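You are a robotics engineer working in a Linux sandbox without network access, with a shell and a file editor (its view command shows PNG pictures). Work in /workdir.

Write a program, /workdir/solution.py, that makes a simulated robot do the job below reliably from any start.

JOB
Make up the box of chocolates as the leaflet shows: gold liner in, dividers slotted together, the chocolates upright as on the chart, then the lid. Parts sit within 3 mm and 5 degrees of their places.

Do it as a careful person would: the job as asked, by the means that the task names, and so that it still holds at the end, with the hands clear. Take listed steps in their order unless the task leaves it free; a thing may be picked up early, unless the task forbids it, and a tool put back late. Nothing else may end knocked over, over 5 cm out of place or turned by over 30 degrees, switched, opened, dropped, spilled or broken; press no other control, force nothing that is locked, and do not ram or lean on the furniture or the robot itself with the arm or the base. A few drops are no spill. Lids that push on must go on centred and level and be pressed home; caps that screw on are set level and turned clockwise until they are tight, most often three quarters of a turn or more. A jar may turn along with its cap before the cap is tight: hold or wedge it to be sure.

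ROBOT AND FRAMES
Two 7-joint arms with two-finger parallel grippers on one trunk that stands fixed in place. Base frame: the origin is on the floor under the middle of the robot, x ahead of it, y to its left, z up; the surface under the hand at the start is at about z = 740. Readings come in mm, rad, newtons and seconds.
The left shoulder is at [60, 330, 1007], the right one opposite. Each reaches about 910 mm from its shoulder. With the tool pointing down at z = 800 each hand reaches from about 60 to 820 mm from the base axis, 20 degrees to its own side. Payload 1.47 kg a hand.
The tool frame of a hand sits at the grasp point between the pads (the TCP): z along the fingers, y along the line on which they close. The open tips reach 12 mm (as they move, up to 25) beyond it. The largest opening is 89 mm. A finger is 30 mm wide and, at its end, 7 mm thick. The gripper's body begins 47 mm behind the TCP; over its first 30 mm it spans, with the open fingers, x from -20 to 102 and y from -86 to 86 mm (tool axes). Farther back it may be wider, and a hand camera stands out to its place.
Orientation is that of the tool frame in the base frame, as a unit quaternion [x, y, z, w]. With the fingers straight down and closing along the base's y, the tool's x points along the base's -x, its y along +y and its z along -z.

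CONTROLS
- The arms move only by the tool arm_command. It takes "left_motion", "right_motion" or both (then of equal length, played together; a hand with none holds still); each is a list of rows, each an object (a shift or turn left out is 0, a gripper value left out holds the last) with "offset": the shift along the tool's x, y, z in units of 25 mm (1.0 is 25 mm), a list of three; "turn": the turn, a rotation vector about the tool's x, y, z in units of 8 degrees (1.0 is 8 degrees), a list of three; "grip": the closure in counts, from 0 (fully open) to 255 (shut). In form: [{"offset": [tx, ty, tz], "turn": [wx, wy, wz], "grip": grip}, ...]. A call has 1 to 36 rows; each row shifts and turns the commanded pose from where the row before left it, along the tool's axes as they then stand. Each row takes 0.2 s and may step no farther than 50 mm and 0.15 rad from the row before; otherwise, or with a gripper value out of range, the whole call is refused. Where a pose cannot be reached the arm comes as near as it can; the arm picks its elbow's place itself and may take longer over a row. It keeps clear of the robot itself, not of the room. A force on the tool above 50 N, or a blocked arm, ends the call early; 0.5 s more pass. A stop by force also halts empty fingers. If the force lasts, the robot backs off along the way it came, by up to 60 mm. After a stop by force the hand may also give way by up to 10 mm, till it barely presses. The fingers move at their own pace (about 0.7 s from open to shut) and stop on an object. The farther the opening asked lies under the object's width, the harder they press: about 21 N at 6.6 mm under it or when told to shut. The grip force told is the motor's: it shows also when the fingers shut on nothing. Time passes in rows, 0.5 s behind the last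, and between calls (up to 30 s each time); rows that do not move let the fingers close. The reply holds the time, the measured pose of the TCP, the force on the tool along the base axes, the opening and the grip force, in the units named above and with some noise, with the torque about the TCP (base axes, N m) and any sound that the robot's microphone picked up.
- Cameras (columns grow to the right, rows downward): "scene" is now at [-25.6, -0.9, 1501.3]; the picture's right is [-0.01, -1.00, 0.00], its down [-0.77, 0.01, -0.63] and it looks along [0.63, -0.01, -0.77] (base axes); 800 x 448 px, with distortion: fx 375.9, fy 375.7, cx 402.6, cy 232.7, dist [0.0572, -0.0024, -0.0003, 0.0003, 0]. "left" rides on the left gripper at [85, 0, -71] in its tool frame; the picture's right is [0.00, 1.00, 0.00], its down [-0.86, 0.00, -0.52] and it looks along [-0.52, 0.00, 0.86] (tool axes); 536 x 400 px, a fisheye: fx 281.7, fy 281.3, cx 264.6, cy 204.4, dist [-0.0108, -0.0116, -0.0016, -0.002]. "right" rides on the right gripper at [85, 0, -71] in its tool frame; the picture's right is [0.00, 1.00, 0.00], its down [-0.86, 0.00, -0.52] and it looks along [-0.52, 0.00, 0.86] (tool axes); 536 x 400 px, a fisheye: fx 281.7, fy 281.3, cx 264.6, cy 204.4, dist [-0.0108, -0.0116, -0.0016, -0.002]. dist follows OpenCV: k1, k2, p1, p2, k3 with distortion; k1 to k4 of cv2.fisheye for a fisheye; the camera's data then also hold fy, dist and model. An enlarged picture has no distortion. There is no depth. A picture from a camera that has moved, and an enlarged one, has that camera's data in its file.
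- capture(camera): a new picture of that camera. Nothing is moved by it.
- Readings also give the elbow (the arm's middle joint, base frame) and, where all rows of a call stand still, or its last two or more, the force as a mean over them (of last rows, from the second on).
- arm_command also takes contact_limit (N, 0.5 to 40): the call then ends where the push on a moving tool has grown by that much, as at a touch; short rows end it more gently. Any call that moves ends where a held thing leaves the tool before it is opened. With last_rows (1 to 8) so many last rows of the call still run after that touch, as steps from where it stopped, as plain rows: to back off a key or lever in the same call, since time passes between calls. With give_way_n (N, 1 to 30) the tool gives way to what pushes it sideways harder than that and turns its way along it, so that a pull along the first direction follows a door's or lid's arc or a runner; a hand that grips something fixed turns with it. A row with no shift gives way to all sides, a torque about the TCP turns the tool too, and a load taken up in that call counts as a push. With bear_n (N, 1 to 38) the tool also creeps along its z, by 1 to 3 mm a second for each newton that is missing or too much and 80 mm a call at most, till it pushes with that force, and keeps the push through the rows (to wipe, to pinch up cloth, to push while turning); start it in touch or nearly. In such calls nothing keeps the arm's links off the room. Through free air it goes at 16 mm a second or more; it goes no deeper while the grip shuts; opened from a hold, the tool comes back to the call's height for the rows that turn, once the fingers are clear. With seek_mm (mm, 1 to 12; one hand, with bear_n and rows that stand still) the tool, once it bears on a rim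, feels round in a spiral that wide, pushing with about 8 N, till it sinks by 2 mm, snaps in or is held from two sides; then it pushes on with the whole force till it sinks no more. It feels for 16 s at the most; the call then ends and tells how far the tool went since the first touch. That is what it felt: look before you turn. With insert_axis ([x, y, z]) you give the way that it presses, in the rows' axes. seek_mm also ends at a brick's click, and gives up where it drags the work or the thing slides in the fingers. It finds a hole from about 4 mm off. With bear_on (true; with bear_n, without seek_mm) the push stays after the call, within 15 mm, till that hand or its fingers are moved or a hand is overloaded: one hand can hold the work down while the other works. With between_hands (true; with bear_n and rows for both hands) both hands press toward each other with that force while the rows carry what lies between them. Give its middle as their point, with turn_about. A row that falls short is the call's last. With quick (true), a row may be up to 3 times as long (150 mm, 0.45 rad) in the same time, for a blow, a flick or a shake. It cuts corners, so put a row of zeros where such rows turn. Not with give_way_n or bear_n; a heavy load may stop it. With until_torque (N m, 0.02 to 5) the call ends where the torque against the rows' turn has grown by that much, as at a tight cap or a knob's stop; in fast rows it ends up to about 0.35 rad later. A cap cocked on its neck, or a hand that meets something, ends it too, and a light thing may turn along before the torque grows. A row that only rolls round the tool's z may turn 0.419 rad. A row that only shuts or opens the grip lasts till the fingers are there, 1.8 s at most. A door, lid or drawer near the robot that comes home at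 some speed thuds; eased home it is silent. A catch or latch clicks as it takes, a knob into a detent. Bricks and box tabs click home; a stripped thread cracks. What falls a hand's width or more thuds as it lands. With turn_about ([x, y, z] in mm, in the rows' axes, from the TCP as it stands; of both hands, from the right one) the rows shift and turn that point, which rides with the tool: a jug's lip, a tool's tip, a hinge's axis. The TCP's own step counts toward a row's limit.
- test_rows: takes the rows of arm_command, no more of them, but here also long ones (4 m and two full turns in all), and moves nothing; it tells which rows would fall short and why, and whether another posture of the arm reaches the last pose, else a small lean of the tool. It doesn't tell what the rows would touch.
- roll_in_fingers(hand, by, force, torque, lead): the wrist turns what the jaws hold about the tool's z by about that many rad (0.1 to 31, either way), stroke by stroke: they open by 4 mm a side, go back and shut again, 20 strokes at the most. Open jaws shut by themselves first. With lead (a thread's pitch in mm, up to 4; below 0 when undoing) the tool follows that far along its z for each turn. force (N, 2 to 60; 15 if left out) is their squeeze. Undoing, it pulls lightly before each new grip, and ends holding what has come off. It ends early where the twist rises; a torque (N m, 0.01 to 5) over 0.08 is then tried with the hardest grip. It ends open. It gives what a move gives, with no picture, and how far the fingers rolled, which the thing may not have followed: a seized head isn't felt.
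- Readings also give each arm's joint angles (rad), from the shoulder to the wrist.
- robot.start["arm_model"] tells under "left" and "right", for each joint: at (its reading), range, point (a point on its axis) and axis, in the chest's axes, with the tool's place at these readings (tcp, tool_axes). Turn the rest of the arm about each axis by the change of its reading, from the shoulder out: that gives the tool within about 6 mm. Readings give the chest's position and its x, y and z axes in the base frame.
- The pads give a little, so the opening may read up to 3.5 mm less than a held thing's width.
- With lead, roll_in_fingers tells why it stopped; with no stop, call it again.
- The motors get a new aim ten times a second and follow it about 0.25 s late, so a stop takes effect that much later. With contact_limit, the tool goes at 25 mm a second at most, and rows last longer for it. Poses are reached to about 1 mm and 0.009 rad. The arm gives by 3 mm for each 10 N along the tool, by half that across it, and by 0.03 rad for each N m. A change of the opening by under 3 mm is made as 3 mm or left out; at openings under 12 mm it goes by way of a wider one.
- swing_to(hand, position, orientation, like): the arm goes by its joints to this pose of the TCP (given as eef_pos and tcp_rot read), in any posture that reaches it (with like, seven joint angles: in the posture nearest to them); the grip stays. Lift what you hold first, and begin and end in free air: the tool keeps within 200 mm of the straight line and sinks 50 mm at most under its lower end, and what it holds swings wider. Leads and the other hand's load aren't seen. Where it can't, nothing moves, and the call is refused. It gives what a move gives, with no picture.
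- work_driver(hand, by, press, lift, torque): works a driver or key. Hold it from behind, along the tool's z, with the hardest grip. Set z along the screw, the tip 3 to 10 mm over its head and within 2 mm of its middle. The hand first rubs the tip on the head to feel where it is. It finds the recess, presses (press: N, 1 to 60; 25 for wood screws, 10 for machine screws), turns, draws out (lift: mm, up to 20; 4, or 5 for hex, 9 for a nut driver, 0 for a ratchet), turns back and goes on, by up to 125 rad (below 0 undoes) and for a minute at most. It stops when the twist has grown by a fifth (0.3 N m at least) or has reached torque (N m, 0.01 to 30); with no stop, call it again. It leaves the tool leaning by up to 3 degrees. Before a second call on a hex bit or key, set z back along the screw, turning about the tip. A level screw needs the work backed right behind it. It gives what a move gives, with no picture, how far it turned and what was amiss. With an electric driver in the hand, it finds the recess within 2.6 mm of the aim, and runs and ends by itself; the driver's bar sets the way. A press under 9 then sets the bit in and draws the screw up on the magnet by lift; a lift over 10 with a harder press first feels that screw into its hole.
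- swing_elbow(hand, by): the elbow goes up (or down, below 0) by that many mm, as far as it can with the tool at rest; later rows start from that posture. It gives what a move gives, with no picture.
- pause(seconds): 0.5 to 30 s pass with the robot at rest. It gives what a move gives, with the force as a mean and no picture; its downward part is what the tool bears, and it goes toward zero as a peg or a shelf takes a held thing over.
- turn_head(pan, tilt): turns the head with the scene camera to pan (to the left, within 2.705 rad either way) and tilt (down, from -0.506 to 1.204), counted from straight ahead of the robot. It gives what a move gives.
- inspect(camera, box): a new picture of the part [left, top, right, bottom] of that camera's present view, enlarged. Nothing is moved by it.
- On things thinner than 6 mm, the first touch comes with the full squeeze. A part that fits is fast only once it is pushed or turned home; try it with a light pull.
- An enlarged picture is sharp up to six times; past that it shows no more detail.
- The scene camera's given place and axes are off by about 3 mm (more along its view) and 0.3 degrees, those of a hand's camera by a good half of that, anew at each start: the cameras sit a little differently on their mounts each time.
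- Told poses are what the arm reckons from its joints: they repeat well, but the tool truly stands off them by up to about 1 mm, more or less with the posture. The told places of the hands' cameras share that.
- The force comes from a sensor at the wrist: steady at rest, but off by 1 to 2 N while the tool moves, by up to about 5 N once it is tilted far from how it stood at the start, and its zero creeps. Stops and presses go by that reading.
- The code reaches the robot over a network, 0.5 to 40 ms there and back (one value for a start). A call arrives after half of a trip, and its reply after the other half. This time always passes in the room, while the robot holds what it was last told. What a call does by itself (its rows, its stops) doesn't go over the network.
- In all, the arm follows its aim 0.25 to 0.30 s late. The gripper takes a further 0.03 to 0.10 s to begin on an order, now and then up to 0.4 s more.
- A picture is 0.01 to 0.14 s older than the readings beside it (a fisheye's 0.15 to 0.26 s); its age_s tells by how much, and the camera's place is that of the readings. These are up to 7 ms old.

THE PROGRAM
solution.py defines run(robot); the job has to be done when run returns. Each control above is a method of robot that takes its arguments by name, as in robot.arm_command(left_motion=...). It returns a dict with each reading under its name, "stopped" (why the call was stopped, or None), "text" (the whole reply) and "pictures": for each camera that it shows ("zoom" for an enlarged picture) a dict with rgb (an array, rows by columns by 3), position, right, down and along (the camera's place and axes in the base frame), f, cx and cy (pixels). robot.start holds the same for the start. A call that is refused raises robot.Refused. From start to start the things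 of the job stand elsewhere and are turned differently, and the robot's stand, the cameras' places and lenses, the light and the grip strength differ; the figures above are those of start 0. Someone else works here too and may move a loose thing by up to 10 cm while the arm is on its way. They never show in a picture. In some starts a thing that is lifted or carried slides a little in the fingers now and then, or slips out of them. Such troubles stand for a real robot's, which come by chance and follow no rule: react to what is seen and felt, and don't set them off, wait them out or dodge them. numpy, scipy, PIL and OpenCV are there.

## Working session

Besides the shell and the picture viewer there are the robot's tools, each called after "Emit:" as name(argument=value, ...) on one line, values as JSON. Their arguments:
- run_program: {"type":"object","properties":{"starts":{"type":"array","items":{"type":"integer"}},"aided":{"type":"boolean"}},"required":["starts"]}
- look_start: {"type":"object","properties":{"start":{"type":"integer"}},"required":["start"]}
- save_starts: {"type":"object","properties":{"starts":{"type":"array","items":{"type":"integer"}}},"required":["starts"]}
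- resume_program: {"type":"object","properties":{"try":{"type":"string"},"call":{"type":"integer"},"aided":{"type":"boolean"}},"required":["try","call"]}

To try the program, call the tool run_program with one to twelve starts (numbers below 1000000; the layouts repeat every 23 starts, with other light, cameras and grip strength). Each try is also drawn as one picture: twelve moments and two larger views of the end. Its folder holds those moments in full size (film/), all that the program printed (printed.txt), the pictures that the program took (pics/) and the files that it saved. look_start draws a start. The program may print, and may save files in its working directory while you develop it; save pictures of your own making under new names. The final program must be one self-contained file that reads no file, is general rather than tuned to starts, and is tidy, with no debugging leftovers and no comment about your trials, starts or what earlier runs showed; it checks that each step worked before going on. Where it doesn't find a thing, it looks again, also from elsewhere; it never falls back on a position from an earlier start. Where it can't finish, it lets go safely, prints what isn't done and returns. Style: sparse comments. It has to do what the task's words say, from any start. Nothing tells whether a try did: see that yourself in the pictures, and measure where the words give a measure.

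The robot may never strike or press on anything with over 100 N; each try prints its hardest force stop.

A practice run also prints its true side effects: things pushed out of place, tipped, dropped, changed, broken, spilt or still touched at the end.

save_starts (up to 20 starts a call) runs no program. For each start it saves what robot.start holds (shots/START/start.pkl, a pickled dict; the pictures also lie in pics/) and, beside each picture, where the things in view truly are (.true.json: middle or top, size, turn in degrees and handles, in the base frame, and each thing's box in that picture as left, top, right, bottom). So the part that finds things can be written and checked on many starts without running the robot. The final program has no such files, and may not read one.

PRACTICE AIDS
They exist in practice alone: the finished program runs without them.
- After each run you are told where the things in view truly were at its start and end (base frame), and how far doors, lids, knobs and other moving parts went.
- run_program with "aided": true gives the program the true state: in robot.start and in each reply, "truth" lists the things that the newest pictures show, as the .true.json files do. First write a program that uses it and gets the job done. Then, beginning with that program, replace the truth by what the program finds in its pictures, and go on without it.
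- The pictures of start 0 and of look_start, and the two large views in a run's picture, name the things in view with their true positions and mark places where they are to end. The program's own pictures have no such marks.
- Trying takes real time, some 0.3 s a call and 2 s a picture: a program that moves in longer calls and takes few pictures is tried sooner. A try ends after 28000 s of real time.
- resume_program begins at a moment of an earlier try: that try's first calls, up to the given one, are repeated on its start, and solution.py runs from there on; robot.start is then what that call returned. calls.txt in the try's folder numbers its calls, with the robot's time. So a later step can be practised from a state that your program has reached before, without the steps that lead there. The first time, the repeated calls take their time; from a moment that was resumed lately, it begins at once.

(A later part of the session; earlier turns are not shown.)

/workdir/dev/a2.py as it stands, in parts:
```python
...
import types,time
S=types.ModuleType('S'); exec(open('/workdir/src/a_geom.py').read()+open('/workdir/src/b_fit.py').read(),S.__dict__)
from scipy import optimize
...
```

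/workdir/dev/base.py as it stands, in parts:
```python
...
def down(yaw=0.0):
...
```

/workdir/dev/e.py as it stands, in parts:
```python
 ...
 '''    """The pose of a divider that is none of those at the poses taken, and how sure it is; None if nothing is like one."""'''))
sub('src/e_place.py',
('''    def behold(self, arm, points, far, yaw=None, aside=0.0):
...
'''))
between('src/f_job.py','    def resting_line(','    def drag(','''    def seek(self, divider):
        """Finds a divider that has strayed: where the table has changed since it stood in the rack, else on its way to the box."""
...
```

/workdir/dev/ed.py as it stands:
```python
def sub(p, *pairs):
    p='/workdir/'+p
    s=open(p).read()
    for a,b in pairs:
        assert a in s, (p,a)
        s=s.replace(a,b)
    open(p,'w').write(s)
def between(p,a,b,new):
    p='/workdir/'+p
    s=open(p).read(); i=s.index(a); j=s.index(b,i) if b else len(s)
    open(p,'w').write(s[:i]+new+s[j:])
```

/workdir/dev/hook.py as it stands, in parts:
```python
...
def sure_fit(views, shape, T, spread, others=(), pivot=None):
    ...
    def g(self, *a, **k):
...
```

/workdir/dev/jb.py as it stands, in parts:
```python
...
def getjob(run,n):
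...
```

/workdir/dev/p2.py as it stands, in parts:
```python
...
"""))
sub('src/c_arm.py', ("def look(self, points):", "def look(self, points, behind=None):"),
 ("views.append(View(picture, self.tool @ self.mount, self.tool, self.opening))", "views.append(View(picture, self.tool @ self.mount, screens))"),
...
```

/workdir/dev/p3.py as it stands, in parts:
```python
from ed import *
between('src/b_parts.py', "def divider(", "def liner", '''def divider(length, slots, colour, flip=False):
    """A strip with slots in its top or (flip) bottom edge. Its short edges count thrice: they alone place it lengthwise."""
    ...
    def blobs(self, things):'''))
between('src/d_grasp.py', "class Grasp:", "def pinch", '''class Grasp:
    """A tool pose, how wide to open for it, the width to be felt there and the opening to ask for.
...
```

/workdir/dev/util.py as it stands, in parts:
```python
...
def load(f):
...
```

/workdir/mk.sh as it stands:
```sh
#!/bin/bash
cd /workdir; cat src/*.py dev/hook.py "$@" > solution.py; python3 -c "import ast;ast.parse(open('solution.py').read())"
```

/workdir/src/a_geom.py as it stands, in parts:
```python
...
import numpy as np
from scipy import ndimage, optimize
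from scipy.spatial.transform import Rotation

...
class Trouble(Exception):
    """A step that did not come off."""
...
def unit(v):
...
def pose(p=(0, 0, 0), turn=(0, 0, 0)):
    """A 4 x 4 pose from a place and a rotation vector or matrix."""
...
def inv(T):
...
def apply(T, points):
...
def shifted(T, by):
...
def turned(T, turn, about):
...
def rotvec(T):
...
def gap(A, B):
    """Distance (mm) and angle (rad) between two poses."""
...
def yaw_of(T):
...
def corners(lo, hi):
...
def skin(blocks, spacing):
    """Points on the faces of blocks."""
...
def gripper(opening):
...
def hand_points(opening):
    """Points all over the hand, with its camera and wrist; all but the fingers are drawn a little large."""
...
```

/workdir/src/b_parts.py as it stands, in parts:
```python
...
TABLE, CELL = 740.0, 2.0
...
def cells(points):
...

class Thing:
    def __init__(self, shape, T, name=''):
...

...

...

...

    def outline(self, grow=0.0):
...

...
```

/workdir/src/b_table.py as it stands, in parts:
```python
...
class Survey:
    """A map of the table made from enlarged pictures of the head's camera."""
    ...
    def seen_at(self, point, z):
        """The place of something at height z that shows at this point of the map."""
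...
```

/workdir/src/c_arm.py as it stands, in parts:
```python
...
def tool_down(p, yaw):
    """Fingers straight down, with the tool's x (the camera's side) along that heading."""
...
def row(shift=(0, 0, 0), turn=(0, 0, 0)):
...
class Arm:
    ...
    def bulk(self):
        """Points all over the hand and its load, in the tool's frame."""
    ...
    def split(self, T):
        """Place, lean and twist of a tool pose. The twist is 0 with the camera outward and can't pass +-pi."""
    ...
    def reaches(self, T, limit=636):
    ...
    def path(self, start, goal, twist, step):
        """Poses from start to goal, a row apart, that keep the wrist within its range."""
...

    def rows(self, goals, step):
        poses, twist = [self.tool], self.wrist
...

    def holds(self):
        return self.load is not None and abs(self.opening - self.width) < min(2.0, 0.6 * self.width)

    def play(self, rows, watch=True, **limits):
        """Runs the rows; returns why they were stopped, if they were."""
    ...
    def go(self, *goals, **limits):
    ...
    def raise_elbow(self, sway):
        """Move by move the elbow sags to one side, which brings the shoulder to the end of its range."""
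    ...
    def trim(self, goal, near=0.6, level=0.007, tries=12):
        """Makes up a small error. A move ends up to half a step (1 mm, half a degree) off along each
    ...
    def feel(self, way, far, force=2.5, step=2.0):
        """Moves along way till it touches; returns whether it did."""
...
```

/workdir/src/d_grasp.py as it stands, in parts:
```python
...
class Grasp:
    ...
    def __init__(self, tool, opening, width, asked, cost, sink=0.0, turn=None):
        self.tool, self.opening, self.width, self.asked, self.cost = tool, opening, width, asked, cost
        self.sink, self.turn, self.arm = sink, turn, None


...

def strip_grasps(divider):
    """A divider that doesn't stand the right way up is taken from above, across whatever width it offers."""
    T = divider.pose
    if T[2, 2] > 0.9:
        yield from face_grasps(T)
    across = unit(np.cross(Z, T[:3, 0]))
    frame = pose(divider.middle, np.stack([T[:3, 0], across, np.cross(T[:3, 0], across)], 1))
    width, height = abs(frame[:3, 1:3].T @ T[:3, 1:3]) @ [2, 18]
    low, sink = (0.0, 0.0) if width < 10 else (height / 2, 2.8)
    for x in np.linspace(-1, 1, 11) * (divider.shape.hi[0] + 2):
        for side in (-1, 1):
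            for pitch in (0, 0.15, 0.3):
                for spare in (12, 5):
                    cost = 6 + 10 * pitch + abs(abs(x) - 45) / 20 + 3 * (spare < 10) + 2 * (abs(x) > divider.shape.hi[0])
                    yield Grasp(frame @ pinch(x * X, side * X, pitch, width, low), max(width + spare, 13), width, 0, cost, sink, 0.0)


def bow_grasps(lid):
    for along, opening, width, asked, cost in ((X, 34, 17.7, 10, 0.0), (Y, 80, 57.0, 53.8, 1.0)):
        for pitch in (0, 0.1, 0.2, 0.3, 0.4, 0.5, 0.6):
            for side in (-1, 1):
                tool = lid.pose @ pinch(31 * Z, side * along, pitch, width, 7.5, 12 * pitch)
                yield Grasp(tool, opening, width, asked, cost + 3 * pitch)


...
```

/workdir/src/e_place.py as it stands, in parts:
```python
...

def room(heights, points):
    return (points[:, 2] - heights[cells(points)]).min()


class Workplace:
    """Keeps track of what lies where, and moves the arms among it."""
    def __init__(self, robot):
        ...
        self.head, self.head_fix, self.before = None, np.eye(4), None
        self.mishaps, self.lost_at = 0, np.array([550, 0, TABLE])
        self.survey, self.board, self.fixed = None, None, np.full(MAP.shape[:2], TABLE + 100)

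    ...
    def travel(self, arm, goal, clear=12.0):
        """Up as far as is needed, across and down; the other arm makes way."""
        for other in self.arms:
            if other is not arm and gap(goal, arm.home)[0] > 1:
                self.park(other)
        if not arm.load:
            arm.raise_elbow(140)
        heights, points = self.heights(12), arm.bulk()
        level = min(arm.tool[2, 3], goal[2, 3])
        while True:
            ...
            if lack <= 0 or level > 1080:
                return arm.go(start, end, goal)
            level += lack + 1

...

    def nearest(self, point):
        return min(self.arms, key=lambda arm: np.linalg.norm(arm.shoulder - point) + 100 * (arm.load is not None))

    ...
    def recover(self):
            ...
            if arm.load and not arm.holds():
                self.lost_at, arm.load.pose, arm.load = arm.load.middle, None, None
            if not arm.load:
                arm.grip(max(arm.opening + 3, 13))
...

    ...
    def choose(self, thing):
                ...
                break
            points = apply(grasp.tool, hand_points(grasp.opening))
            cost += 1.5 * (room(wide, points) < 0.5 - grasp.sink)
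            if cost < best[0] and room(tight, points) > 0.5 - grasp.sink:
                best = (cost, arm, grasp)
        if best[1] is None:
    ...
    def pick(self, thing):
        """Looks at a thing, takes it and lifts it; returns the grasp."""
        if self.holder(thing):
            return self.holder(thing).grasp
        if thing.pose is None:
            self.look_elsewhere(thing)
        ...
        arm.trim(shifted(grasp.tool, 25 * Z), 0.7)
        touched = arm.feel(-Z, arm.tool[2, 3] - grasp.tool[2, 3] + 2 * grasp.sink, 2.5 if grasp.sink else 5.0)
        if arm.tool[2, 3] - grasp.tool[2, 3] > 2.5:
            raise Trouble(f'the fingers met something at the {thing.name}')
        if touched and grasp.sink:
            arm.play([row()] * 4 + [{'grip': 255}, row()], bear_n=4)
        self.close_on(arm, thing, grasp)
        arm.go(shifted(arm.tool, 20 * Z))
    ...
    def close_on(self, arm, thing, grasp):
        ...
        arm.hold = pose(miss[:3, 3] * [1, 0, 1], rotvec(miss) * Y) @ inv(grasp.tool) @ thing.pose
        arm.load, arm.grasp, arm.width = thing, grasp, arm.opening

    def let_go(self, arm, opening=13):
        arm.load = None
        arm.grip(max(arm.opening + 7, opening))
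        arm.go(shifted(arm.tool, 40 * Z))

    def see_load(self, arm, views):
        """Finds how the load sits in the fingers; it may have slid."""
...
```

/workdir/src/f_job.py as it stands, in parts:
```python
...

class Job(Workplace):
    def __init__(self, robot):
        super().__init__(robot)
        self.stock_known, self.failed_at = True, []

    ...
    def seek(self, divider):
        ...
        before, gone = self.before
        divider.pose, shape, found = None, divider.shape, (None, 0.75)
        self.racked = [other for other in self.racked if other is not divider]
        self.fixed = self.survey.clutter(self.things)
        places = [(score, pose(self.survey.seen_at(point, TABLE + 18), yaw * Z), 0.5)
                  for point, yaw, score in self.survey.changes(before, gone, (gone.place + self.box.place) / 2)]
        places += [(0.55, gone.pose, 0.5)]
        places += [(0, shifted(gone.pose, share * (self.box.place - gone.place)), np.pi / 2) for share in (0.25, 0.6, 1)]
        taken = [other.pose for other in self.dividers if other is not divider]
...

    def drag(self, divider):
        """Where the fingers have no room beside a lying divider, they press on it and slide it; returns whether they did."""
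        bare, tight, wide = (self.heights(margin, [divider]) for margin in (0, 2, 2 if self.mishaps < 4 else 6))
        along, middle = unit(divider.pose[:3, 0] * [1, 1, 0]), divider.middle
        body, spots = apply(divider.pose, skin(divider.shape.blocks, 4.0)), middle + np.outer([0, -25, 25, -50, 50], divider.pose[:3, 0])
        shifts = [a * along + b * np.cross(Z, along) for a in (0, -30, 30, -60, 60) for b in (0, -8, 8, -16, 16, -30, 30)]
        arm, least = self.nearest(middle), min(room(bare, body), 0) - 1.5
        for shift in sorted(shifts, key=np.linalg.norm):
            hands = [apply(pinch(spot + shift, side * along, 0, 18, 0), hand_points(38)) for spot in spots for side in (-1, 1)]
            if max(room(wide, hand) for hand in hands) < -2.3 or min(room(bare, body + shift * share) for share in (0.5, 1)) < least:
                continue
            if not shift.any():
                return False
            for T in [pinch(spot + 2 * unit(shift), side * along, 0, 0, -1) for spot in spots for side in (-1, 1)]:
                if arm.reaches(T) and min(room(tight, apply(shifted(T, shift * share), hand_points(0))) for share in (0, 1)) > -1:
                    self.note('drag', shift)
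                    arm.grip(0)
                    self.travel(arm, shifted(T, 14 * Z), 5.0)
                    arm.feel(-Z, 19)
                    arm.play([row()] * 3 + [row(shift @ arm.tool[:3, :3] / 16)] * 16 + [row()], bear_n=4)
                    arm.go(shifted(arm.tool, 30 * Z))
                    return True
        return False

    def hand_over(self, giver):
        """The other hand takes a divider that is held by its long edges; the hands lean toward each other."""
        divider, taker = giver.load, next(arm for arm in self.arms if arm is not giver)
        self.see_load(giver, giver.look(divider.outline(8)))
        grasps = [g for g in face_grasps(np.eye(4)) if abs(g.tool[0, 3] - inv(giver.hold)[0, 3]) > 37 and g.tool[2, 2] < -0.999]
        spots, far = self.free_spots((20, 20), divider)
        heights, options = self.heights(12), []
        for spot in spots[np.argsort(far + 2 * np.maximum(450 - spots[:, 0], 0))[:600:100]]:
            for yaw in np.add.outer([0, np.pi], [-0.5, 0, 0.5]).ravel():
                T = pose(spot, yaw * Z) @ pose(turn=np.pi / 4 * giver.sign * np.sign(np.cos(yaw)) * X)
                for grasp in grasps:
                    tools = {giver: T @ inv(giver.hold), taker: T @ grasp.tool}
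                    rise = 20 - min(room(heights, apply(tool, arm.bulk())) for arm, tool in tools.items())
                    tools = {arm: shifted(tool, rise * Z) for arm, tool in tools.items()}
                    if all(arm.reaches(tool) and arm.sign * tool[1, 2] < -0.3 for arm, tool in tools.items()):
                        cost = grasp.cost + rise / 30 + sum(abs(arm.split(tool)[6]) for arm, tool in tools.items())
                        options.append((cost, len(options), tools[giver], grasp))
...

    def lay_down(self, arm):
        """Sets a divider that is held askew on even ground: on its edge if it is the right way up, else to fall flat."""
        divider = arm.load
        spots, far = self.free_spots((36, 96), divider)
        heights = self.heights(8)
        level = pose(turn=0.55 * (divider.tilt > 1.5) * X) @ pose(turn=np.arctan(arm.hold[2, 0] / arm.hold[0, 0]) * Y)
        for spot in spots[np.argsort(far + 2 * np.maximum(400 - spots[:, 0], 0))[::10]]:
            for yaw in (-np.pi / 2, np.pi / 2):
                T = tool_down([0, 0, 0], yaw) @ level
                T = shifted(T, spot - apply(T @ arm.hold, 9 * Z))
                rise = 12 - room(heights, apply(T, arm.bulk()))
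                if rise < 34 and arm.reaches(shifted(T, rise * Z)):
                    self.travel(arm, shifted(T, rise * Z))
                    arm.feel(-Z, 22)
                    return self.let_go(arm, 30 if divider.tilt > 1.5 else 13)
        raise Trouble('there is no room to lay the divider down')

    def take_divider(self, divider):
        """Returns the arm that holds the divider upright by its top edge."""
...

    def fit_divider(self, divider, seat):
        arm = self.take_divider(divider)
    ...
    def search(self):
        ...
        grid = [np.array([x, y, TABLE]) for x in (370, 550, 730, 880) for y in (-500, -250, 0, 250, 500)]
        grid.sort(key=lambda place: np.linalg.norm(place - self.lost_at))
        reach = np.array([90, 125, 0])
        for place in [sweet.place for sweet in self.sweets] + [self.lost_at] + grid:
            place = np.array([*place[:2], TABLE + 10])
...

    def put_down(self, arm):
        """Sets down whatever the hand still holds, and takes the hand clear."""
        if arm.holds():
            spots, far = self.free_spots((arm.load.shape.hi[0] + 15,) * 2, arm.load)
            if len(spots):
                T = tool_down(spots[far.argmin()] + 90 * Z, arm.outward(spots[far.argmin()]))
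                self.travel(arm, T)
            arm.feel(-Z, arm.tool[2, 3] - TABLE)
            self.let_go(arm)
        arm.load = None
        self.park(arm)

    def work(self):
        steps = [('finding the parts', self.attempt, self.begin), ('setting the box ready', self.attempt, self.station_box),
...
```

```bash
cd /workdir && cat src/b_vstrip.py; sed -n '/^def fit(/,$p' src/b_fit.py
```

```text
# ---------------------------------------------------------------- a divider that has strayed

def likeness(view, shape):
    """How much each pixel looks like a divider: pink, or whiter than what lies beside it."""
    rgb = cv2.GaussianBlur(view.rgb, (0, 0), 1.0)
    red, yellow, _ = np.moveaxis(hues(rgb), -1, 0)
    if shape is SHORT:
        return np.float32(band(red - yellow, 0.24, 1.4, 0.1) * band(red, 0.1, 1.05, 0.1) * band(yellow, -0.6, 0.08, 0.08))
    blue = np.log(rgb[..., 2] + 12)
    raised = blue - ndimage.grey_opening(blue, int(view.f / 6))
    return np.float32(np.clip(raised / 0.2 - 0.2, 0, 1) * band(red, -0.2, 0.2, 0.1) * band(yellow, -0.2, 0.24, 0.1))


def strip_lines(views, maps, half, near, sweep):
    """Lines in space, round a pose and turned from it by up to sweep, that have the divider's colour in all pictures."""
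    steps = np.append(np.linspace(4 - half, half - 4, 14), [-half - 8, half + 8])
    weights = np.append(np.full(14, 1 / 14), [-0.1, -0.1])

    def points(lines):
        yaw, rise = lines[:, 3] + yaw_of(near), lines[:, 4]
        along = np.stack([np.cos(yaw) * np.cos(rise), np.sin(yaw) * np.cos(rise), np.sin(rise)], 1)
        return (lines[:, :3] + near[:3, 3] * [1, 1, 0])[:, None] + steps[:, None] * along[:, None]

    def score(lines, blur):
        spots, least, count = points(lines), 1.0, 0
        for view, image in zip(views, maps):
            uv, width = view.project(spots), blur * view.f / 200
            seen = view.inside(uv)
            image = 0.8 * cv2.GaussianBlur(cv2.dilate(image, np.ones((int(2 * width) | 1,) * 2)), (0, 0), width / 2) \
                + 0.2 * cv2.GaussianBlur(image, (0, 0), view.f / 50)
            least, count = np.minimum(least, np.where(seen, view.sample(uv, image), 1)), count + seen
        return np.where(count > 1, least, 0.4 * least * count) @ weights - (spots[..., 2].min(1) < TABLE - 3)

    def apart(lines, values, distance, count):
        ends, kept = points(lines)[:, [0, 13]], []
        while len(kept) < count and values.max() > 0.3:
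            kept.append(values.argmax())
            way, along = ends - ends[kept[-1]], unit(np.diff(ends[kept[-1]], axis=0)[0])
            way -= 0.85 * (way @ along)[..., None] * along
            values = np.where(np.linalg.norm(way * [1, 1, 0.5], axis=2).max(1) < distance, 0, values)
        return lines[kept]

    lines = RANDOM.uniform([-70, -70, TABLE, -sweep, -0.3], [70, 70, TABLE + 50, sweep, 0.3], (30000, 5))
    for blur, count in ((8, 60), (5, 40), (3, 25), (1.5, 12), (1, 3)):
        best = apart(lines, score(lines, blur), 10, count)
        if not len(best):
            return []
        jitter = RANDOM.normal(size=(20000, 5)) * RANDOM.random((20000, 1)) * blur * [1.5, 1.5, 1.5, 0.012, 0.02]
        lines = np.vstack([best, RANDOM.choice(best, 20000) + jitter])
    return [pose(spots[:14].mean(0), (line[3] + yaw_of(near)) * Z) @ pose(turn=-line[4] * Y) for line, spots in zip(best, points(best))]


def slot_contrast(views, shape, T):
    """How much the slots differ from the card on both sides of them."""
    contrast, count = 0.0, 1e-6
    for view in views:
        points = apply(T, shape.slots + 5 * X * [[[-1]], [[0]], [[1]]])
        left, slot, right = np.log(view.sample(view.project(points)) + 12)
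        seen = view.inside(view.project(points[1])) & ~view.hidden(points[1])
        contrast += seen @ np.minimum(*[np.linalg.norm(slot - side, axis=1) for side in (left, right)])
        count += seen.sum()
    return contrast / count


def fit_strip(views, shape, lines, others):
    """Fits a divider that stands, leans or lies along one of the lines, and tells its long edges apart by the slots."""
    def judged(T, quality):
        seen, whole = (sum(Edges(view, shape, T, T, hiding, 1.5).count for view in views) for hiding in (others, ()))
        return T, quality * min(seen / (0.5 * whole + 1), 1)

    fits = []
    for line in lines[:1] + lines:
        for roll, drop in ((0, 8), (0, 0), (np.pi / 2, 0), (0.8, 2), (-0.8, 2)):
            T = line @ pose(RANDOM.normal(size=3) * [2, 1, 1] - drop * Z, roll * X)
            T = fit(views, shape, T @ pose(-9 * Z), [5, 4, 4, 0.3, 0.05, 0.05], others, T)[0]
            fits.append(judged(*fit(views, shape, T, [3, 1, 1, 0.1, 0.01, 0.01], others, T @ pose(9 * Z))))
        if max(quality for _, quality in fits) > 0.9:
            break
    T = max(fits, key=lambda result: result[1])[0]
    T = max((T, T @ OVER), key=lambda T: slot_contrast(views, shape, T))
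    T, quality = judged(*sure_fit(views, shape, T, [2, 0.5, 0.5, 0.05, 0.005, 0.005], others, T @ pose(9 * Z)))
    return T, quality * min(0.6 + slot_contrast(views, shape, T), 1)


def find_strip(views, shape, near, sweep, others, taken):
    """The pose of a divider that is none of those at the poses taken, and how sure it is; None if nothing is like one."""
    def rub_out(T):
        for view, image in zip(views, maps):
            outline = view.project(apply(T, corners(shape.lo - 1, shape.hi + 1)))
            patch = cv2.fillConvexPoly(np.zeros(image.shape, np.uint8), cv2.convexHull(np.int32(np.rint(outline))), 1) > 0
            image[patch] = np.minimum(image[patch], 0.3)

    def is_at(T, place):
        change = inv(place) @ T
        return (abs(apply(change, 9 * Z) - 9 * Z) < [40, 9, 4]).all() and abs(change[1, 1]) > 0.94

    maps, best = [likeness(view, shape) for view in views], (None, 0.0)
    for T in taken:
        rub_out(T)
    for _ in range(3):
        lines = strip_lines(views, maps, shape.hi[0], near, sweep)
        if not lines or best[1] > 0.85:
            break
        T, quality = fit_strip(views, shape, lines, others)
        if quality > best[1] and not any(is_at(T, place) for place in taken):
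            best = (T, quality)
        rub_out(T)
    return best
def fit(views, shape, start, spread, others=(), pivot=None):
    """Fits a shape's pose. spread: how unsure its place (mm) and turn (rad) are, in its own frame or the pivot's.
    Returns the pose and the share of its edges that the pictures bear out."""
    first = pivot = start if pivot is None else pivot
    offset = inv(pivot) @ start
    loose = spread = np.array(spread, float)
    levers = np.append(np.ones(3), [np.linalg.norm(np.cross(apply(offset, shape.corners), d), axis=1).max() for d in (X, Y, Z)])

    def edges(reach):
        found = [Edges(view, shape, pivot @ offset, pivot, others, reach) for view in views]
        return [e for e in found if e.count]

    while True:
        size = (loose * levers).max()
        found = edges(max(3.5 * size, 2.0))
        if sum(e.count for e in found) < 4:
            return start, 0.0
        change = search(found, loose, size)
        pivot = pivot @ pose(change[:3], change[3:])
        if size < 0.6:
            break
        loose = np.minimum(loose, 0.42 * size / levers)
    for near in (0.45, 0.3, 0.3):
        found = edges(1.5)
        if not found:
            return start, 0.0
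        jacobian = np.vstack([e.jacobian for e in found])
        noise = np.concatenate([np.maximum(0.12, 0.4 / e.scale) for e in found])
        aside, strength = np.hstack([e.nearest(np.maximum(near, 1 / np.median(e.scale))) for e in found])
        moved = inv(first) @ pivot
        moved = np.concatenate([moved[:3, 3], rotvec(moved)])
        change = np.zeros(6)
        for _ in range(5):
            miss = (aside - jacobian @ change) / noise
            weight = strength / (1 + miss ** 2 / 2) ** 2 / noise ** 2 / 2
            change = np.linalg.solve((jacobian.T * weight) @ jacobian + np.diag(spread ** -2),
                                     jacobian.T @ (weight * aside) - moved / spread ** 2)
        pivot = pivot @ pose(change[:3], change[3:])
    return pivot @ offset, float(np.mean((abs(miss) < 3) & (strength > 0.3)))


def sure_fit(views, shape, start, spread, others=(), pivot=None):
    """The same, tried again from nearer and farther as long as the result is doubtful."""
    T, quality = fit(views, shape, start, spread, others, pivot)
    for wider in (0.3, 1, 2, 0.6, 3, 3, 5):
        if quality < 0.92:
            first = fit(views, shape, start, np.multiply(spread, wider), others, pivot)
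            moved = None if pivot is None else first[0] @ inv(start) @ pivot
            again = max(fit(views, shape, first[0], np.multiply(spread, 0.5), others, moved), first, key=lambda result: result[1])
            T, quality = again if again[1] > quality + (0.06 if wider > 1 else 0.01) else (T, quality)
    return T, quality
```

```bash
cd /workdir && for s in 142 146 148 149 150; do echo "== $s"; grep -A9 "hand_over$" runs/041_start$s/log.txt | grep -v "^--" | awk '/hand_over$/{n=1} n{print} /TROUBLE|picked|see_base/{n=0}' | sed 's/  */ /g' | cut -c1-215 | grep -B5 TROUBLE | grep -v "^--" | head -14; done
```

```text
== 142
 436 hand_over
 436 fit #39 see_load LONG [ 0.3 -0.01 0.02] [-0.8 -0.23 0.05] q 0.98
 440 TROUBLE the left arm fell short
== 146
 665 hand_over
 665 fit #51 see_load SHORT [-1.99 -0.21 -0.45] [-2.64 -0.79 0.03] q 0.56
 689 fit #52 hand_over SHORT [-11.02 -8.71 -2.52] [-2.04 2.92 1.72] q 0.9
 689 hand over [-11.02 -8.71 -2.52] [-2.04 2.92 1.72] 0.9 [ 1.24 -0.64 0. 2.12] [-0.69 0.37 0. 0.13]
 697 TROUBLE the short divider is not in the fingers
== 148
 504 hand_over
 504 fit #42 see_load SHORT [ 0.08 -0.15 0.1 ] [-2.82 0.76 -0.04] q 0.43
 504 TROUBLE the short divider doesn't show in the fingers
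 516 hand_over
 516 fit #43 see_load SHORT [-0.01 -0.25 -3.89] [-0.47 1.48 0.17] q 0.42
 516 TROUBLE the short divider doesn't show in the fingers
 528 hand_over
 528 fit #44 see_load SHORT [-0.05 -0.16 -5.52] [0.1 1.53 0.17] q 0.42
 528 TROUBLE the short divider doesn't show in the fingers
 540 hand_over
 540 fit #45 see_load SHORT [-0.01 -0.15 -3.41] [-1.72 1.26 0.15] q 0.41
 540 TROUBLE the short divider doesn't show in the fingers
 552 hand_over
 552 fit #46 see_load SHORT [-0.02 -0.18 -3.87] [-1.12 1.36 0.17] q 0.37
== 149
 1203 fit #62 see_load LONG [ 0.13 -0.05 -0. ] [ 0.06 0.12 -0.02] q 0.97
 1203 fit #63 see_base LINER [-0.21 0.23 0.38] [ 0.01 0.01 -0.02] q 0.99
 1308 hand_over
 1308 fit #71 see_load LONG [-0.23 -0.02 0.27] [ 0.97 0.32 -0.03] q 1.0
 1312 stop right stopped in row 11 (right hand): the held thing left the tool; the commanded pose is now the measured one [664.1 -74. 809.9] F [-0.9 -1. 0.2] w 0.0
 1312 TROUBLE the long divider slipped in the fingers
== 150
 1170 hand_over
 1170 fit #74 see_load SHORT [ 0.33 0.12 -0.27] [-0.58 0.29 0.14] q 1.0
 1184 fit #75 hand_over SHORT [ 0.26 -0.26 0.5 ] [0.38 0.29 0.07] q 1.0
 1184 hand over [ 0.26 -0.26 0.5 ] [0.38 0.29 0.07] 1.0 [ 0.67 -0.37 0. 1.84] [-0.7 0.38 0. -0.17]
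 1188 stop left stopped in row 6 (right hand): the held thing left the tool; the commanded pose is now the measured one [560.9 130.6 820.7] F [ 0.1 -0.1 -1. ] w 20.1
 1189 TROUBLE the short divider is not in the fingers
```

```bash
cd /workdir/dev
python3 - <<'E'
from ed import *
sub('src/a_geom.py', ("from scipy import ndimage, optimize\n", "from scipy import ndimage, optimize, spatial\n"))
between('src/c_arm.py', "    def rows(self, goals, step):", "    def holds(self):", '''    def rows(self, goals, step, most=1000):
        poses, twist = [self.tool], self.wrist
        for goal in goals:
            if max(np.divide(gap(poses[-1], goal), (0.1, 0.001))) > 1:
                poses += self.path(poses[-1], goal, twist, step) + [goal]
                twist = self.split(goal)[6]
        poses = poses[:-1:len(poses) // most + 1] + poses[-1:]
        changes = [inv(A) @ B for A, B in zip(poses, poses[1:])]
        return [row(change[:3, 3], rotvec(change)) for change in changes]

    def can_go(self, *goals):
        reply = self.robot.test_rows(**{self.side + '_motion': self.rows(goals, 42.0, 34) + [row()]})
        return not any('fall short' in key for key in reply)

''')
sub('src/d_grasp.py', ("        self.sink, self.turn, self.arm = sink, turn, None\n", '''        self.sink, self.turn, self.arm, self.tries = sink, turn, None, 0

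    def has_room(self, heights):
        """Whether the fingers can come down and, if they are to shut, meet nothing else on their way."""
        opened = room(heights, apply(self.tool, hand_points(round(self.opening))))
        if opened < 0.5 - self.sink or self.asked:
            return opened >= 0.5 - self.sink
        return room(heights, apply(self.tool, hand_points(round(self.width)))) > min(opened, 2 * self.sink) - 0.7 * self.sink
'''))
between('src/d_grasp.py', "def strip_grasps(divider):", "def bow_grasps(lid):", '''def strip_grasps(divider):
    """A divider that doesn't stand the right way up is taken from above, across whatever width it offers, and near
    an end, to leave room for the other hand. Level tips climb onto one that lies, so they are pitched corner down."""
    T, half = divider.pose, divider.shape.hi[0]
    if T[2, 2] > 0.9:
        yield from face_grasps(T)
    across = unit(np.cross(Z, T[:3, 0]))
    frame = pose(divider.middle, np.stack([T[:3, 0], across, np.cross(T[:3, 0], across)], 1))
    width, height = abs(frame[:3, 1:3].T @ T[:3, 1:3]) @ [2, 18]
    low, sink = (0.0, 0.0) if width < 10 else (height / 2, 2.8)
    pitches = {0.5: 0, 0.75: 1, -0.45: 1.5, 0: 10} if sink else {0: 0, 0.15: 1.5, 0.3: 3}
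    for x in np.linspace(-1, 1, 17) * (half - 6 if sink else half + 2):
        slot = sink and abs(x - divider.shape.slots[:, 0]).min() < 8
        for side in (-1, 1):
            for pitch, cost in pitches.items():
                tool = frame @ pinch(x * X, side * X, pitch, width, low, 15 * np.sign(pitch) if sink else None)
                cost += 6 + abs(side * x + np.copysign(54, pitch)) / 25 + 3 * slot + 2 * (abs(x) > half)
                for spare in (12, 6):
                    yield Grasp(tool, max(width + spare, 13), width, 0, cost + 2 * (spare < 10), sink, 0.0)


''')
sub('src/e_place.py',
('''def room(heights, points):
    return (points[:, 2] - heights[cells(points)]).min()


''', ''),
('''        for other in self.arms:
            if other is not arm and gap(goal, arm.home)[0] > 1:
                self.park(other)
        if not arm.load:
            arm.raise_elbow(140)
        heights, points = self.heights(12), arm.bulk()
''', '''        if gap(goal, arm.home)[0] > 1:
            self.park(self.other(arm))
        if not arm.load:
            arm.raise_elbow(140)
        arm.go(*self.route(arm, goal, clear))

    def route(self, arm, goal, clear=12.0):
        heights, points = self.heights(12), arm.bulk()
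'''),
("                return arm.go(start, end, goal)\n", "                return start, end, goal\n"),
("    def nearest(self, point):", '''    def other(self, arm):
        return self.arms[arm is self.arms[0]]

    def nearest(self, point):'''),
('''                self.lost_at, arm.load.pose, arm.load = arm.load.middle, None, None
''', '''                thing, arm.load, self.lost_at = arm.load, None, arm.load.middle
                thing.pose = pose([*self.lost_at[:2], TABLE + 9], yaw_of(thing.pose) * Z) if thing in self.dividers else None
'''),
('''            points = apply(grasp.tool, hand_points(grasp.opening))
            cost += 1.5 * (room(wide, points) < 0.5 - grasp.sink)
            if cost < best[0] and room(tight, points) > 0.5 - grasp.sink:
''', '''            cost += 1.5 * (not grasp.has_room(wide))
            if cost < best[0] and grasp.has_room(tight):
'''),
('''        if self.holder(thing):
            return self.holder(thing).grasp
''', '''        arm = self.holder(thing)
        if arm:
            arm.grasp.tries += 1
            if arm.grasp.tries < 3:
                return arm.grasp
            self.lay_down(arm)
            raise Trouble(f'the {thing.name} sat badly in the fingers')
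'''),
('''        touched = arm.feel(''', '''        arm.feel('''),
('''        if touched and grasp.sink:
            arm.play([row()] * 4 + [{'grip': 255}, row()], bear_n=4)
''', '''        if grasp.sink:
            arm.grip(grasp.width - 2.5)
'''),
('''        arm.load, arm.grasp, arm.width = thing, grasp, arm.opening
''', '''        arm.load, arm.grasp, arm.width = thing, grasp, arm.opening
        if thing in self.dividers:
            # The pads roll a divider till its faces or its edges lie flat on them.
            roll = (np.arctan2(arm.hold[1, 2], arm.hold[1, 1]) + np.pi / 2 * (arm.opening < 10)) % np.pi - np.pi / 2
            arm.hold = arm.hold @ turned(np.eye(4), roll * X, 9 * Z)
            grasp.askew = abs(roll) > 1.0 or 5 < arm.opening < 16
'''),
('''    def see_load(self, arm, views):''', '''    def lay_down(self, arm):
        """Sets what the hand holds on even, empty ground."""
        thing, heights = arm.load, self.heights(8)
        spots, far = self.free_spots(thing.shape.hi[1::-1] + [30, 15], thing)
        along = arm.hold[:3, abs(arm.hold[0, :2]).argmax()]
        level = tool_down([0, 0, 0], 0) @ pose(turn=np.arctan(along[2] / along[0]) * Y)
        for spot in spots[np.argsort(far + 2 * np.maximum(400 - spots[:, 0], 0))[::10]]:
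            for yaw in (-np.pi / 2, np.pi / 2):
                T = pose(turn=(yaw - yaw_of(level @ arm.hold)) * Z) @ level
                T = shifted(T, spot - apply(T @ arm.hold, thing.shape.corners.mean(0)))
                rise = 12 - room(heights, apply(T, arm.bulk()))
                if rise < 40 and arm.reaches(shifted(T, rise * Z)):
                    self.travel(arm, shifted(T, rise * Z))
                    arm.feel(-Z, 22)
                    return self.let_go(arm)
        raise Trouble(f'there is no room to lay the {thing.name} down')

    def see_load(self, arm, views):'''))
sub('src/d_grasp.py', ("self.sink, self.turn, self.arm, self.tries = sink, turn, None, 0\n", "self.sink, self.turn = sink, turn\n        self.arm, self.tries, self.askew = None, 0, False\n"))
sub('src/b_parts.py', ("class Thing:", '''def room(heights, points):
    return (points[:, 2] - heights[cells(points)]).min()


class Thing:'''))
between('src/f_job.py', "    def drag(self, divider):", "    def fit_divider(self, divider, seat):", '''    def drag(self, divider):
        """Where the fingers have no room beside a lying divider, they press on it and slide it; returns whether they did."""
        bare, tight, wide = (self.heights(margin, [divider]) for margin in (0, 2, 2 if self.mishaps < 5 else 6))
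        along, middle = unit(divider.pose[:3, 0] * [1, 1, 0]), divider.middle
        body = apply(divider.pose, skin(divider.shape.blocks, 4.0))
        spots = middle + np.outer([0, -25, 25, -50, 50], divider.pose[:3, 0])
        shifts = [a * along + b * np.cross(Z, along) for a in (0, -30, 30, -60, 60) for b in (0, -8, 8, -16, 16, -30, 30)]
        arm, least = self.nearest(middle), min(room(bare, body), 0) - 1.5
        for shift in sorted(shifts, key=np.linalg.norm):
            grasps = strip_grasps(Thing(divider.shape, shifted(divider.pose, shift)))
            if min(room(bare, body + shift * share) for share in (0.5, 1)) < least or not any(
                    grasp.cost < (11 if shift.any() else 16) and arm.reaches(grasp.tool) and grasp.has_room(wide) for grasp in grasps):
                continue
            if not shift.any():
                return False
            shift = shift + 4 * unit(shift)
            for T in [pinch(spot + 2 * unit(shift), side * along, 0, 0, -1) for spot in spots for side in (-1, 1)]:
                if arm.reaches(T) and min(room(tight, apply(T, hand_points(0)) + shift * share) for share in (0, 1)) > 0:
                    self.note('drag', shift)
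                    arm.grip(0)
                    self.travel(arm, shifted(T, 14 * Z), 5.0)
                    arm.feel(-Z, 19)
                    arm.play([row()] * 3 + [row(shift @ arm.tool[:3, :3] / 16)] * 16 + [row()], bear_n=4)
                    arm.go(shifted(arm.tool, 30 * Z))
                    return True
        return False

    def meeting(self, giver, taker):
        """Where the hands can lean toward each other to pass a divider on: the giver's pose and the taker's grasp."""
        held, heights, options = inv(giver.hold), self.heights(12), []
        hand = spatial.KDTree(apply(held, hand_points(round(giver.opening) + 7)))
        roll = np.arctan2(held[1, 2], -held[2, 2]) / 2
        spots, far = self.free_spots((20, 20), giver.load)
        frames = [pose(spot, yaw * Z) @ pose(turn=turn * X)
                  for spot in spots[np.argsort(far + 2 * np.maximum(450 - spots[:, 0], 0))[:600:100]]
                  for yaw in np.add.outer([0, np.pi], [-0.5, 0, 0.5]).ravel() for turn in (-roll, np.pi - roll)]
        for grasp in face_grasps(np.eye(4)):
            clear = min(hand.query(apply(grasp.tool @ step, hand_points(20)))[0].min() for step in APPROACH + [np.eye(4)])
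            for T in frames if clear > 6 else ():
                tools = {giver: T @ held, taker: T @ grasp.tool}
                rise = 25 - min(room(heights, apply(tool, arm.bulk())) for arm, tool in tools.items())
                tools = {arm: shifted(tool, rise * Z) for arm, tool in tools.items()}
                if all(arm.reaches(tool) and arm.sign * tool[1, 2] < -0.3 and tool[2, 2] < 0.3 for arm, tool in tools.items()):
                    twist = sum(abs(arm.split(tool)[6]) for arm, tool in tools.items())
                    options.append((grasp.cost + max(15 - clear, 0) / 3 + rise / 30 + twist, len(options), tools, grasp))
        self.park(taker)
        for _, _, tools, grasp in sorted(options)[:40]:
            if (giver.can_go(*self.route(giver, tools[giver]))
                    and taker.can_go(*self.route(taker, tools[taker] @ APPROACH[0]), tools[taker])):
                return tools[giver], grasp
        return None, None

    def hand_over(self, giver):
        """The other hand takes a divider by its top edge; returns that arm, or None where it can't."""
        divider, taker = giver.load, self.other(giver)
        self.see_load(giver, giver.look(divider.outline(8)))
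        tool, grasp = self.meeting(giver, taker)
        if grasp is None:
            return None
        self.travel(giver, tool)
        taker.grip(20)
        taker.go(*self.route(taker, divider.pose @ grasp.tool @ APPROACH[0]))
        try:
            views = []
            for step in APPROACH[1:]:
                taker.go(divider.pose @ grasp.tool @ step)
                views += taker.look(divider.outline(8))
            hand = [(gripper(giver.opening), giver.tool, 1.0)]
            T, quality = sure_fit(views, divider.shape, divider.pose, [1.5, 1, 1, 0.05, 0.015, 0.015], hand)
            self.note('hand over', inv(divider.pose) @ T, quality, giver.split(giver.tool)[3:], taker.split(taker.tool)[3:])
            divider.pose = T if quality > 0.7 else divider.pose
            grasp.tool, grasp.arm = divider.pose @ grasp.tool, taker
            taker.go(grasp.tool @ pose(-15 * Z))
            taker.trim(grasp.tool @ pose(-15 * Z), 0.5)
            taker.feel(taker.tool[:3, 2], 15, 3.0)
            self.close_on(taker, divider, grasp)
            giver.load = None
        finally:
            idle = taker if giver.load else giver
            idle.grip(max(idle.opening + 7, 20))
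            idle.go(idle.tool @ pose(-120 * Z))
        return taker

    def take_divider(self, divider):
        """Returns the arm that holds the divider upright by its top edge."""
        if self.before is None:
            self.before = Survey(self.overview()), Thing(divider.shape, divider.pose)
        elif divider in self.racked and self.mishaps < 3:
            self.find_rack()
        elif not self.holder(divider):
            self.seek(divider)
            if abs(divider.pose[2, 2]) < 0.4 and self.drag(divider):
                raise Trouble(f'there was no room to take the {divider.name}')
        grasp = self.pick(divider)
        arm = None if grasp.askew else grasp.arm if grasp.turn is None else self.hand_over(grasp.arm)
        if arm is None:
            self.lay_down(grasp.arm)
            raise Trouble(f'the {divider.name} was askew in the fingers')
        return arm

''')
sub('src/f_job.py', ("\n\n\nclass Job(Workplace):", "\nAPPROACH = [pose(step) for step in ([0, 0, -150], [-20, 0, -70], [0, 0, -45])]\n\n\nclass Job(Workplace):"),
('''        divider.pose, shape, found = None, divider.shape, (None, 0.75)
''', '''        places = [] if divider.pose is None else [(0.7, pose(divider.middle - 9 * Z, yaw_of(divider.pose) * Z), 0.5)]
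        divider.pose, shape, found = None, divider.shape, (None, 0.75)
'''),
('''        places = [(score, pose(self.survey.seen_at(point, TABLE + 18), yaw * Z), 0.5)
                  for point''', '''        places += [(score, pose(self.survey.seen_at(point, TABLE + 18), yaw * Z), 0.5)
                   for point'''))
between('src/f_job.py', "    def put_down(self, arm):", "    def work(self):", '''    def put_down(self, arm):
        """Sets down whatever the hand still holds, and takes the hand clear."""
        if arm.holds():
            with contextlib.suppress(Trouble):
                self.lay_down(arm)
        if arm.holds():
            arm.feel(-Z, arm.tool[2, 3] - TABLE)
            self.let_go(arm)
        arm.load = None
        self.park(arm)

''')
E
cd .. && sed -n '/def changes/,/^    def [a-z]/p' src/b_table.py; grep -h "  seek" runs/042*/log.txt | head -5; ./mk.sh dev/e21.py && echo built
```

```text
    def changes(self, before, gone, near):
        """Places, yaws and scores of straight edges that are new since a divider was taken from its place."""
        def edges(image):
            return np.linalg.norm(np.gradient(smooth(image, 1.5), axis=(0, 1)), axis=(0, -1))

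        def line(x, y):
            return np.exp(-y * y / 8) * np.where(abs(x) < half, 1.0, -1.0 * (abs(x) < half + 12))

        now, half = np.log(self.rgb + 12), gone.shape.hi[0]
        change = np.minimum(edges(now), edges(now - np.log(before.rgb + 12)))
        change = change / (change + 0.06) * self.open * ~self.covered([gone], 4) * (np.linalg.norm(MAP - near, axis=-1) < 330)
        for _ in range(3):
            point, yaw, score = match(change, line, 100, np.radians(np.arange(0, 180, 2)))
            yield point, yaw, score
            change *= ~self.covered([Thing(Shape([((-half, -22, 0), (half, 22, 1))]), pose(point, yaw * Z))])

    def blobs(self, things):
built
```

```bash
cd /workdir/dev && python3 - <<'E'
from ed import *
sub('src/e_place.py',
('''                thing, arm.load, self.lost_at = arm.load, None, arm.load.middle
                thing.pose = pose([*self.lost_at[:2], TABLE + 9], yaw_of(thing.pose) * Z) if thing in self.dividers else None
''', '''                self.lost_at = pose([*arm.load.middle[:2], TABLE + 9], yaw_of(arm.load.pose) * Z)
                arm.load.pose, arm.load = None, None
'''),
("0, np.array([550, 0, TABLE])", "0, pose([550, 0, TABLE])"))
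sub('src/f_job.py',
('''        places = [] if divider.pose is None else [(0.7, pose(divider.middle - 9 * Z, yaw_of(divider.pose) * Z), 0.5)]
''', '''        last = self.lost_at if divider.pose is None else pose(divider.middle - 9 * Z, yaw_of(divider.pose) * Z)
'''),
('''        places += [(score, pose(self.survey.seen_at(point, TABLE + 18), yaw * Z), 0.5)
                   for point''', '''        places = [(score, pose(self.survey.seen_at(point, TABLE + 18), yaw * Z), 0.5)
                  for point'''),
("        places += [(0.55, gone.pose, 0.5)]\n", "        places += [(0.7, last, 0.5), (0.5, gone.pose, 0.5)]\n"),
("place - self.lost_at))", "place - self.lost_at[:3, 3]))"),
("+ [self.lost_at] +", "+ [self.lost_at[:3, 3]] +"))
E
cd .. && grep -n "lost_at" src/*.py | cut -c1-150; ./mk.sh dev/e21.py && cat dev/jb.py | head -40
```

```text
src/e_place.py:25:        self.mishaps, self.lost_at = 0, pose([550, 0, TABLE])
src/e_place.py:194:                self.lost_at = pose([*arm.load.middle[:2], TABLE + 9], yaw_of(arm.load.pose) * Z)
src/f_job.py:117:        last = self.lost_at if divider.pose is None else pose(divider.middle - 9 * Z, yaw_of(divider.pose) * Z)
src/f_job.py:369:        grid.sort(key=lambda place: np.linalg.norm(place - self.lost_at[:3, 3]))
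src/f_job.py:371:        for place in [sweet.place for sweet in self.sweets] + [self.lost_at[:3, 3]] + grid:
from sv import *
class R:
    start=pickle.load(open('/workdir/shots/0/start.pkl','rb'))
    class Refused(Exception): pass
def getjob(run,n):
    sv,things,d=getsv(run,n); j=S.Job(R); j.survey,j.board=sv,d['board']
    div=iter(j.dividers); j.racked=[]
    for t,(nm,T,packed) in zip(things,d['things']):
        if nm in('box','liner','lid','rack'): o=getattr(j,nm); o.pose=T
        elif 'divider' in nm: o=next(x for x in j.dividers if x.name==nm and x.pose is None); o.pose=T
        else: o=S.Chocolate(T[:3,3],T[:3,2]); j.sweets.append(o)
        if packed: j.packed.append(o)
    j.fixed=sv.clutter(j.things)
    for a in j.arms: a.tool=a.home
    return j
```

```bash
cd /workdir/dev && cat > t8.py <<'E'
from jb import *
import time
from numpy import pi
j=getjob('040_start133',1)
S.Arm.can_go=lambda s,*g: (s.rows(g,42.,34), True)[1]
j.park=lambda a: None
d=j.dividers[0]
for d in (j.dividers[0], j.dividers[2]):
  for nm,roll in (('flat',pi/2),('flat2',-pi/2),('over',pi),('lean',2.6),('lean up',0.6)):
    for yaw in (0,1.5):
        d.pose=S.pose([380,-200,741 if 'flat' in nm else 749],yaw*S.Z)@S.pose(turn=roll*S.X)@S.pose(-9*S.Z)
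        j.racked=[]
        t=time.time(); g=j.choose(d); a=g.arm
        a.tool=g.tool; a.opening=17.7 if 'flat' in nm else 2.0; a.grip=lambda w:None
        j.close_on(a,d,g); t1=time.time()
        tool,gr=j.meeting(a,j.other(a))
        print(d.name,nm,yaw,a.side,'cost %.1f'%g.cost,'x %.0f'%S.inv(a.hold)[0,3],'askew',g.askew,'->', None if gr is None else (a.split(tool).round(2).tolist(), 'x %.0f'%gr.tool[0,3], j.other(a).split(tool@a.hold@gr.tool)[3:].round(2).tolist()),'%.1f %.1f s'%(t1-t,time.time()-t1))
        a.load=None; a.tool=a.home
E
python3 t8.py 2>&1 | tail -22
```

```text
long divider flat 0 left cost 6.1 x -56 askew False -> ([439.59, 20.94, 812.99, -0.89, -0.14, 0.0, 0.39], 'x 0', [0.69, -0.38, 0.0, -1.12]) 0.3 1.8 s
long divider flat 1.5 right cost 6.1 x -56 askew False -> ([482.41, -98.94, 797.56, 0.89, 0.14, -0.0, 2.35], 'x 0', [-0.69, 0.38, 0.0, 0.26]) 0.2 1.8 s
long divider flat2 0 left cost 6.1 x -56 askew False -> ([482.41, -21.06, 801.02, -0.89, 0.14, 0.0, -2.16], 'x 0', [0.69, 0.38, -0.0, -0.07]) 0.2 1.9 s
long divider flat2 1.5 right cost 6.1 x -56 askew False -> ([373.59, -110.94, 797.56, 0.89, -0.14, 0.0, -0.32], 'x 0', [-0.69, -0.38, 0.0, 1.34]) 0.2 1.9 s
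long divider over 0 right cost 6.0 x -53 askew False -> ([399.19, -15.89, 837.18, 1.57, -0.0, 0.0, -0.75], 'x 0', [-1.57, -0.0, 0.0, 0.65]) 0.2 1.5 s
long divider over 1.5 right cost 6.0 x -53 askew False -> ([399.19, -15.89, 837.18, 1.57, -0.0, 0.0, -0.75], 'x 0', [-1.57, 0.0, 0.0, 0.65]) 0.2 1.4 s
long divider lean 0 left cost 6.1 x -52 askew False -> ([442.33, 17.61, 849.26, -1.57, -0.0, 0.0, 0.69], 'x 0', [1.38, -0.75, 0.0, -1.11]) 0.2 1.2 s
long divider lean 1.5 right cost 6.1 x -52 askew False -> ([442.33, -53.61, 849.26, 1.57, 0.0, -0.0, -0.63], 'x 0', [-1.38, -0.75, 0.0, 1.17]) 0.2 1.2 s
long divider lean up 0 left cost 6.1 x -52 askew False -> None 0.2 0.6 s
long divider lean up 1.5 right cost 6.1 x -52 askew False -> None 0.2 0.6 s
short divider flat 0 left cost 6.1 x -54 askew False -> ([385.98, -46.16, 797.56, -0.71, -0.55, 0.0, 1.07], 'x 0', [0.79, 0.0, -0.0, -0.57]) 0.2 1.8 s
Traceback (most recent call last):
  File "/workdir/dev/t8.py", line 13, in <module>
    t=time.time(); g=j.choose(d); a=g.arm
                     ~~~~~~~~^^^
  File "S", line 1502, in choose
S.Trouble: no hand can take the short divider
```

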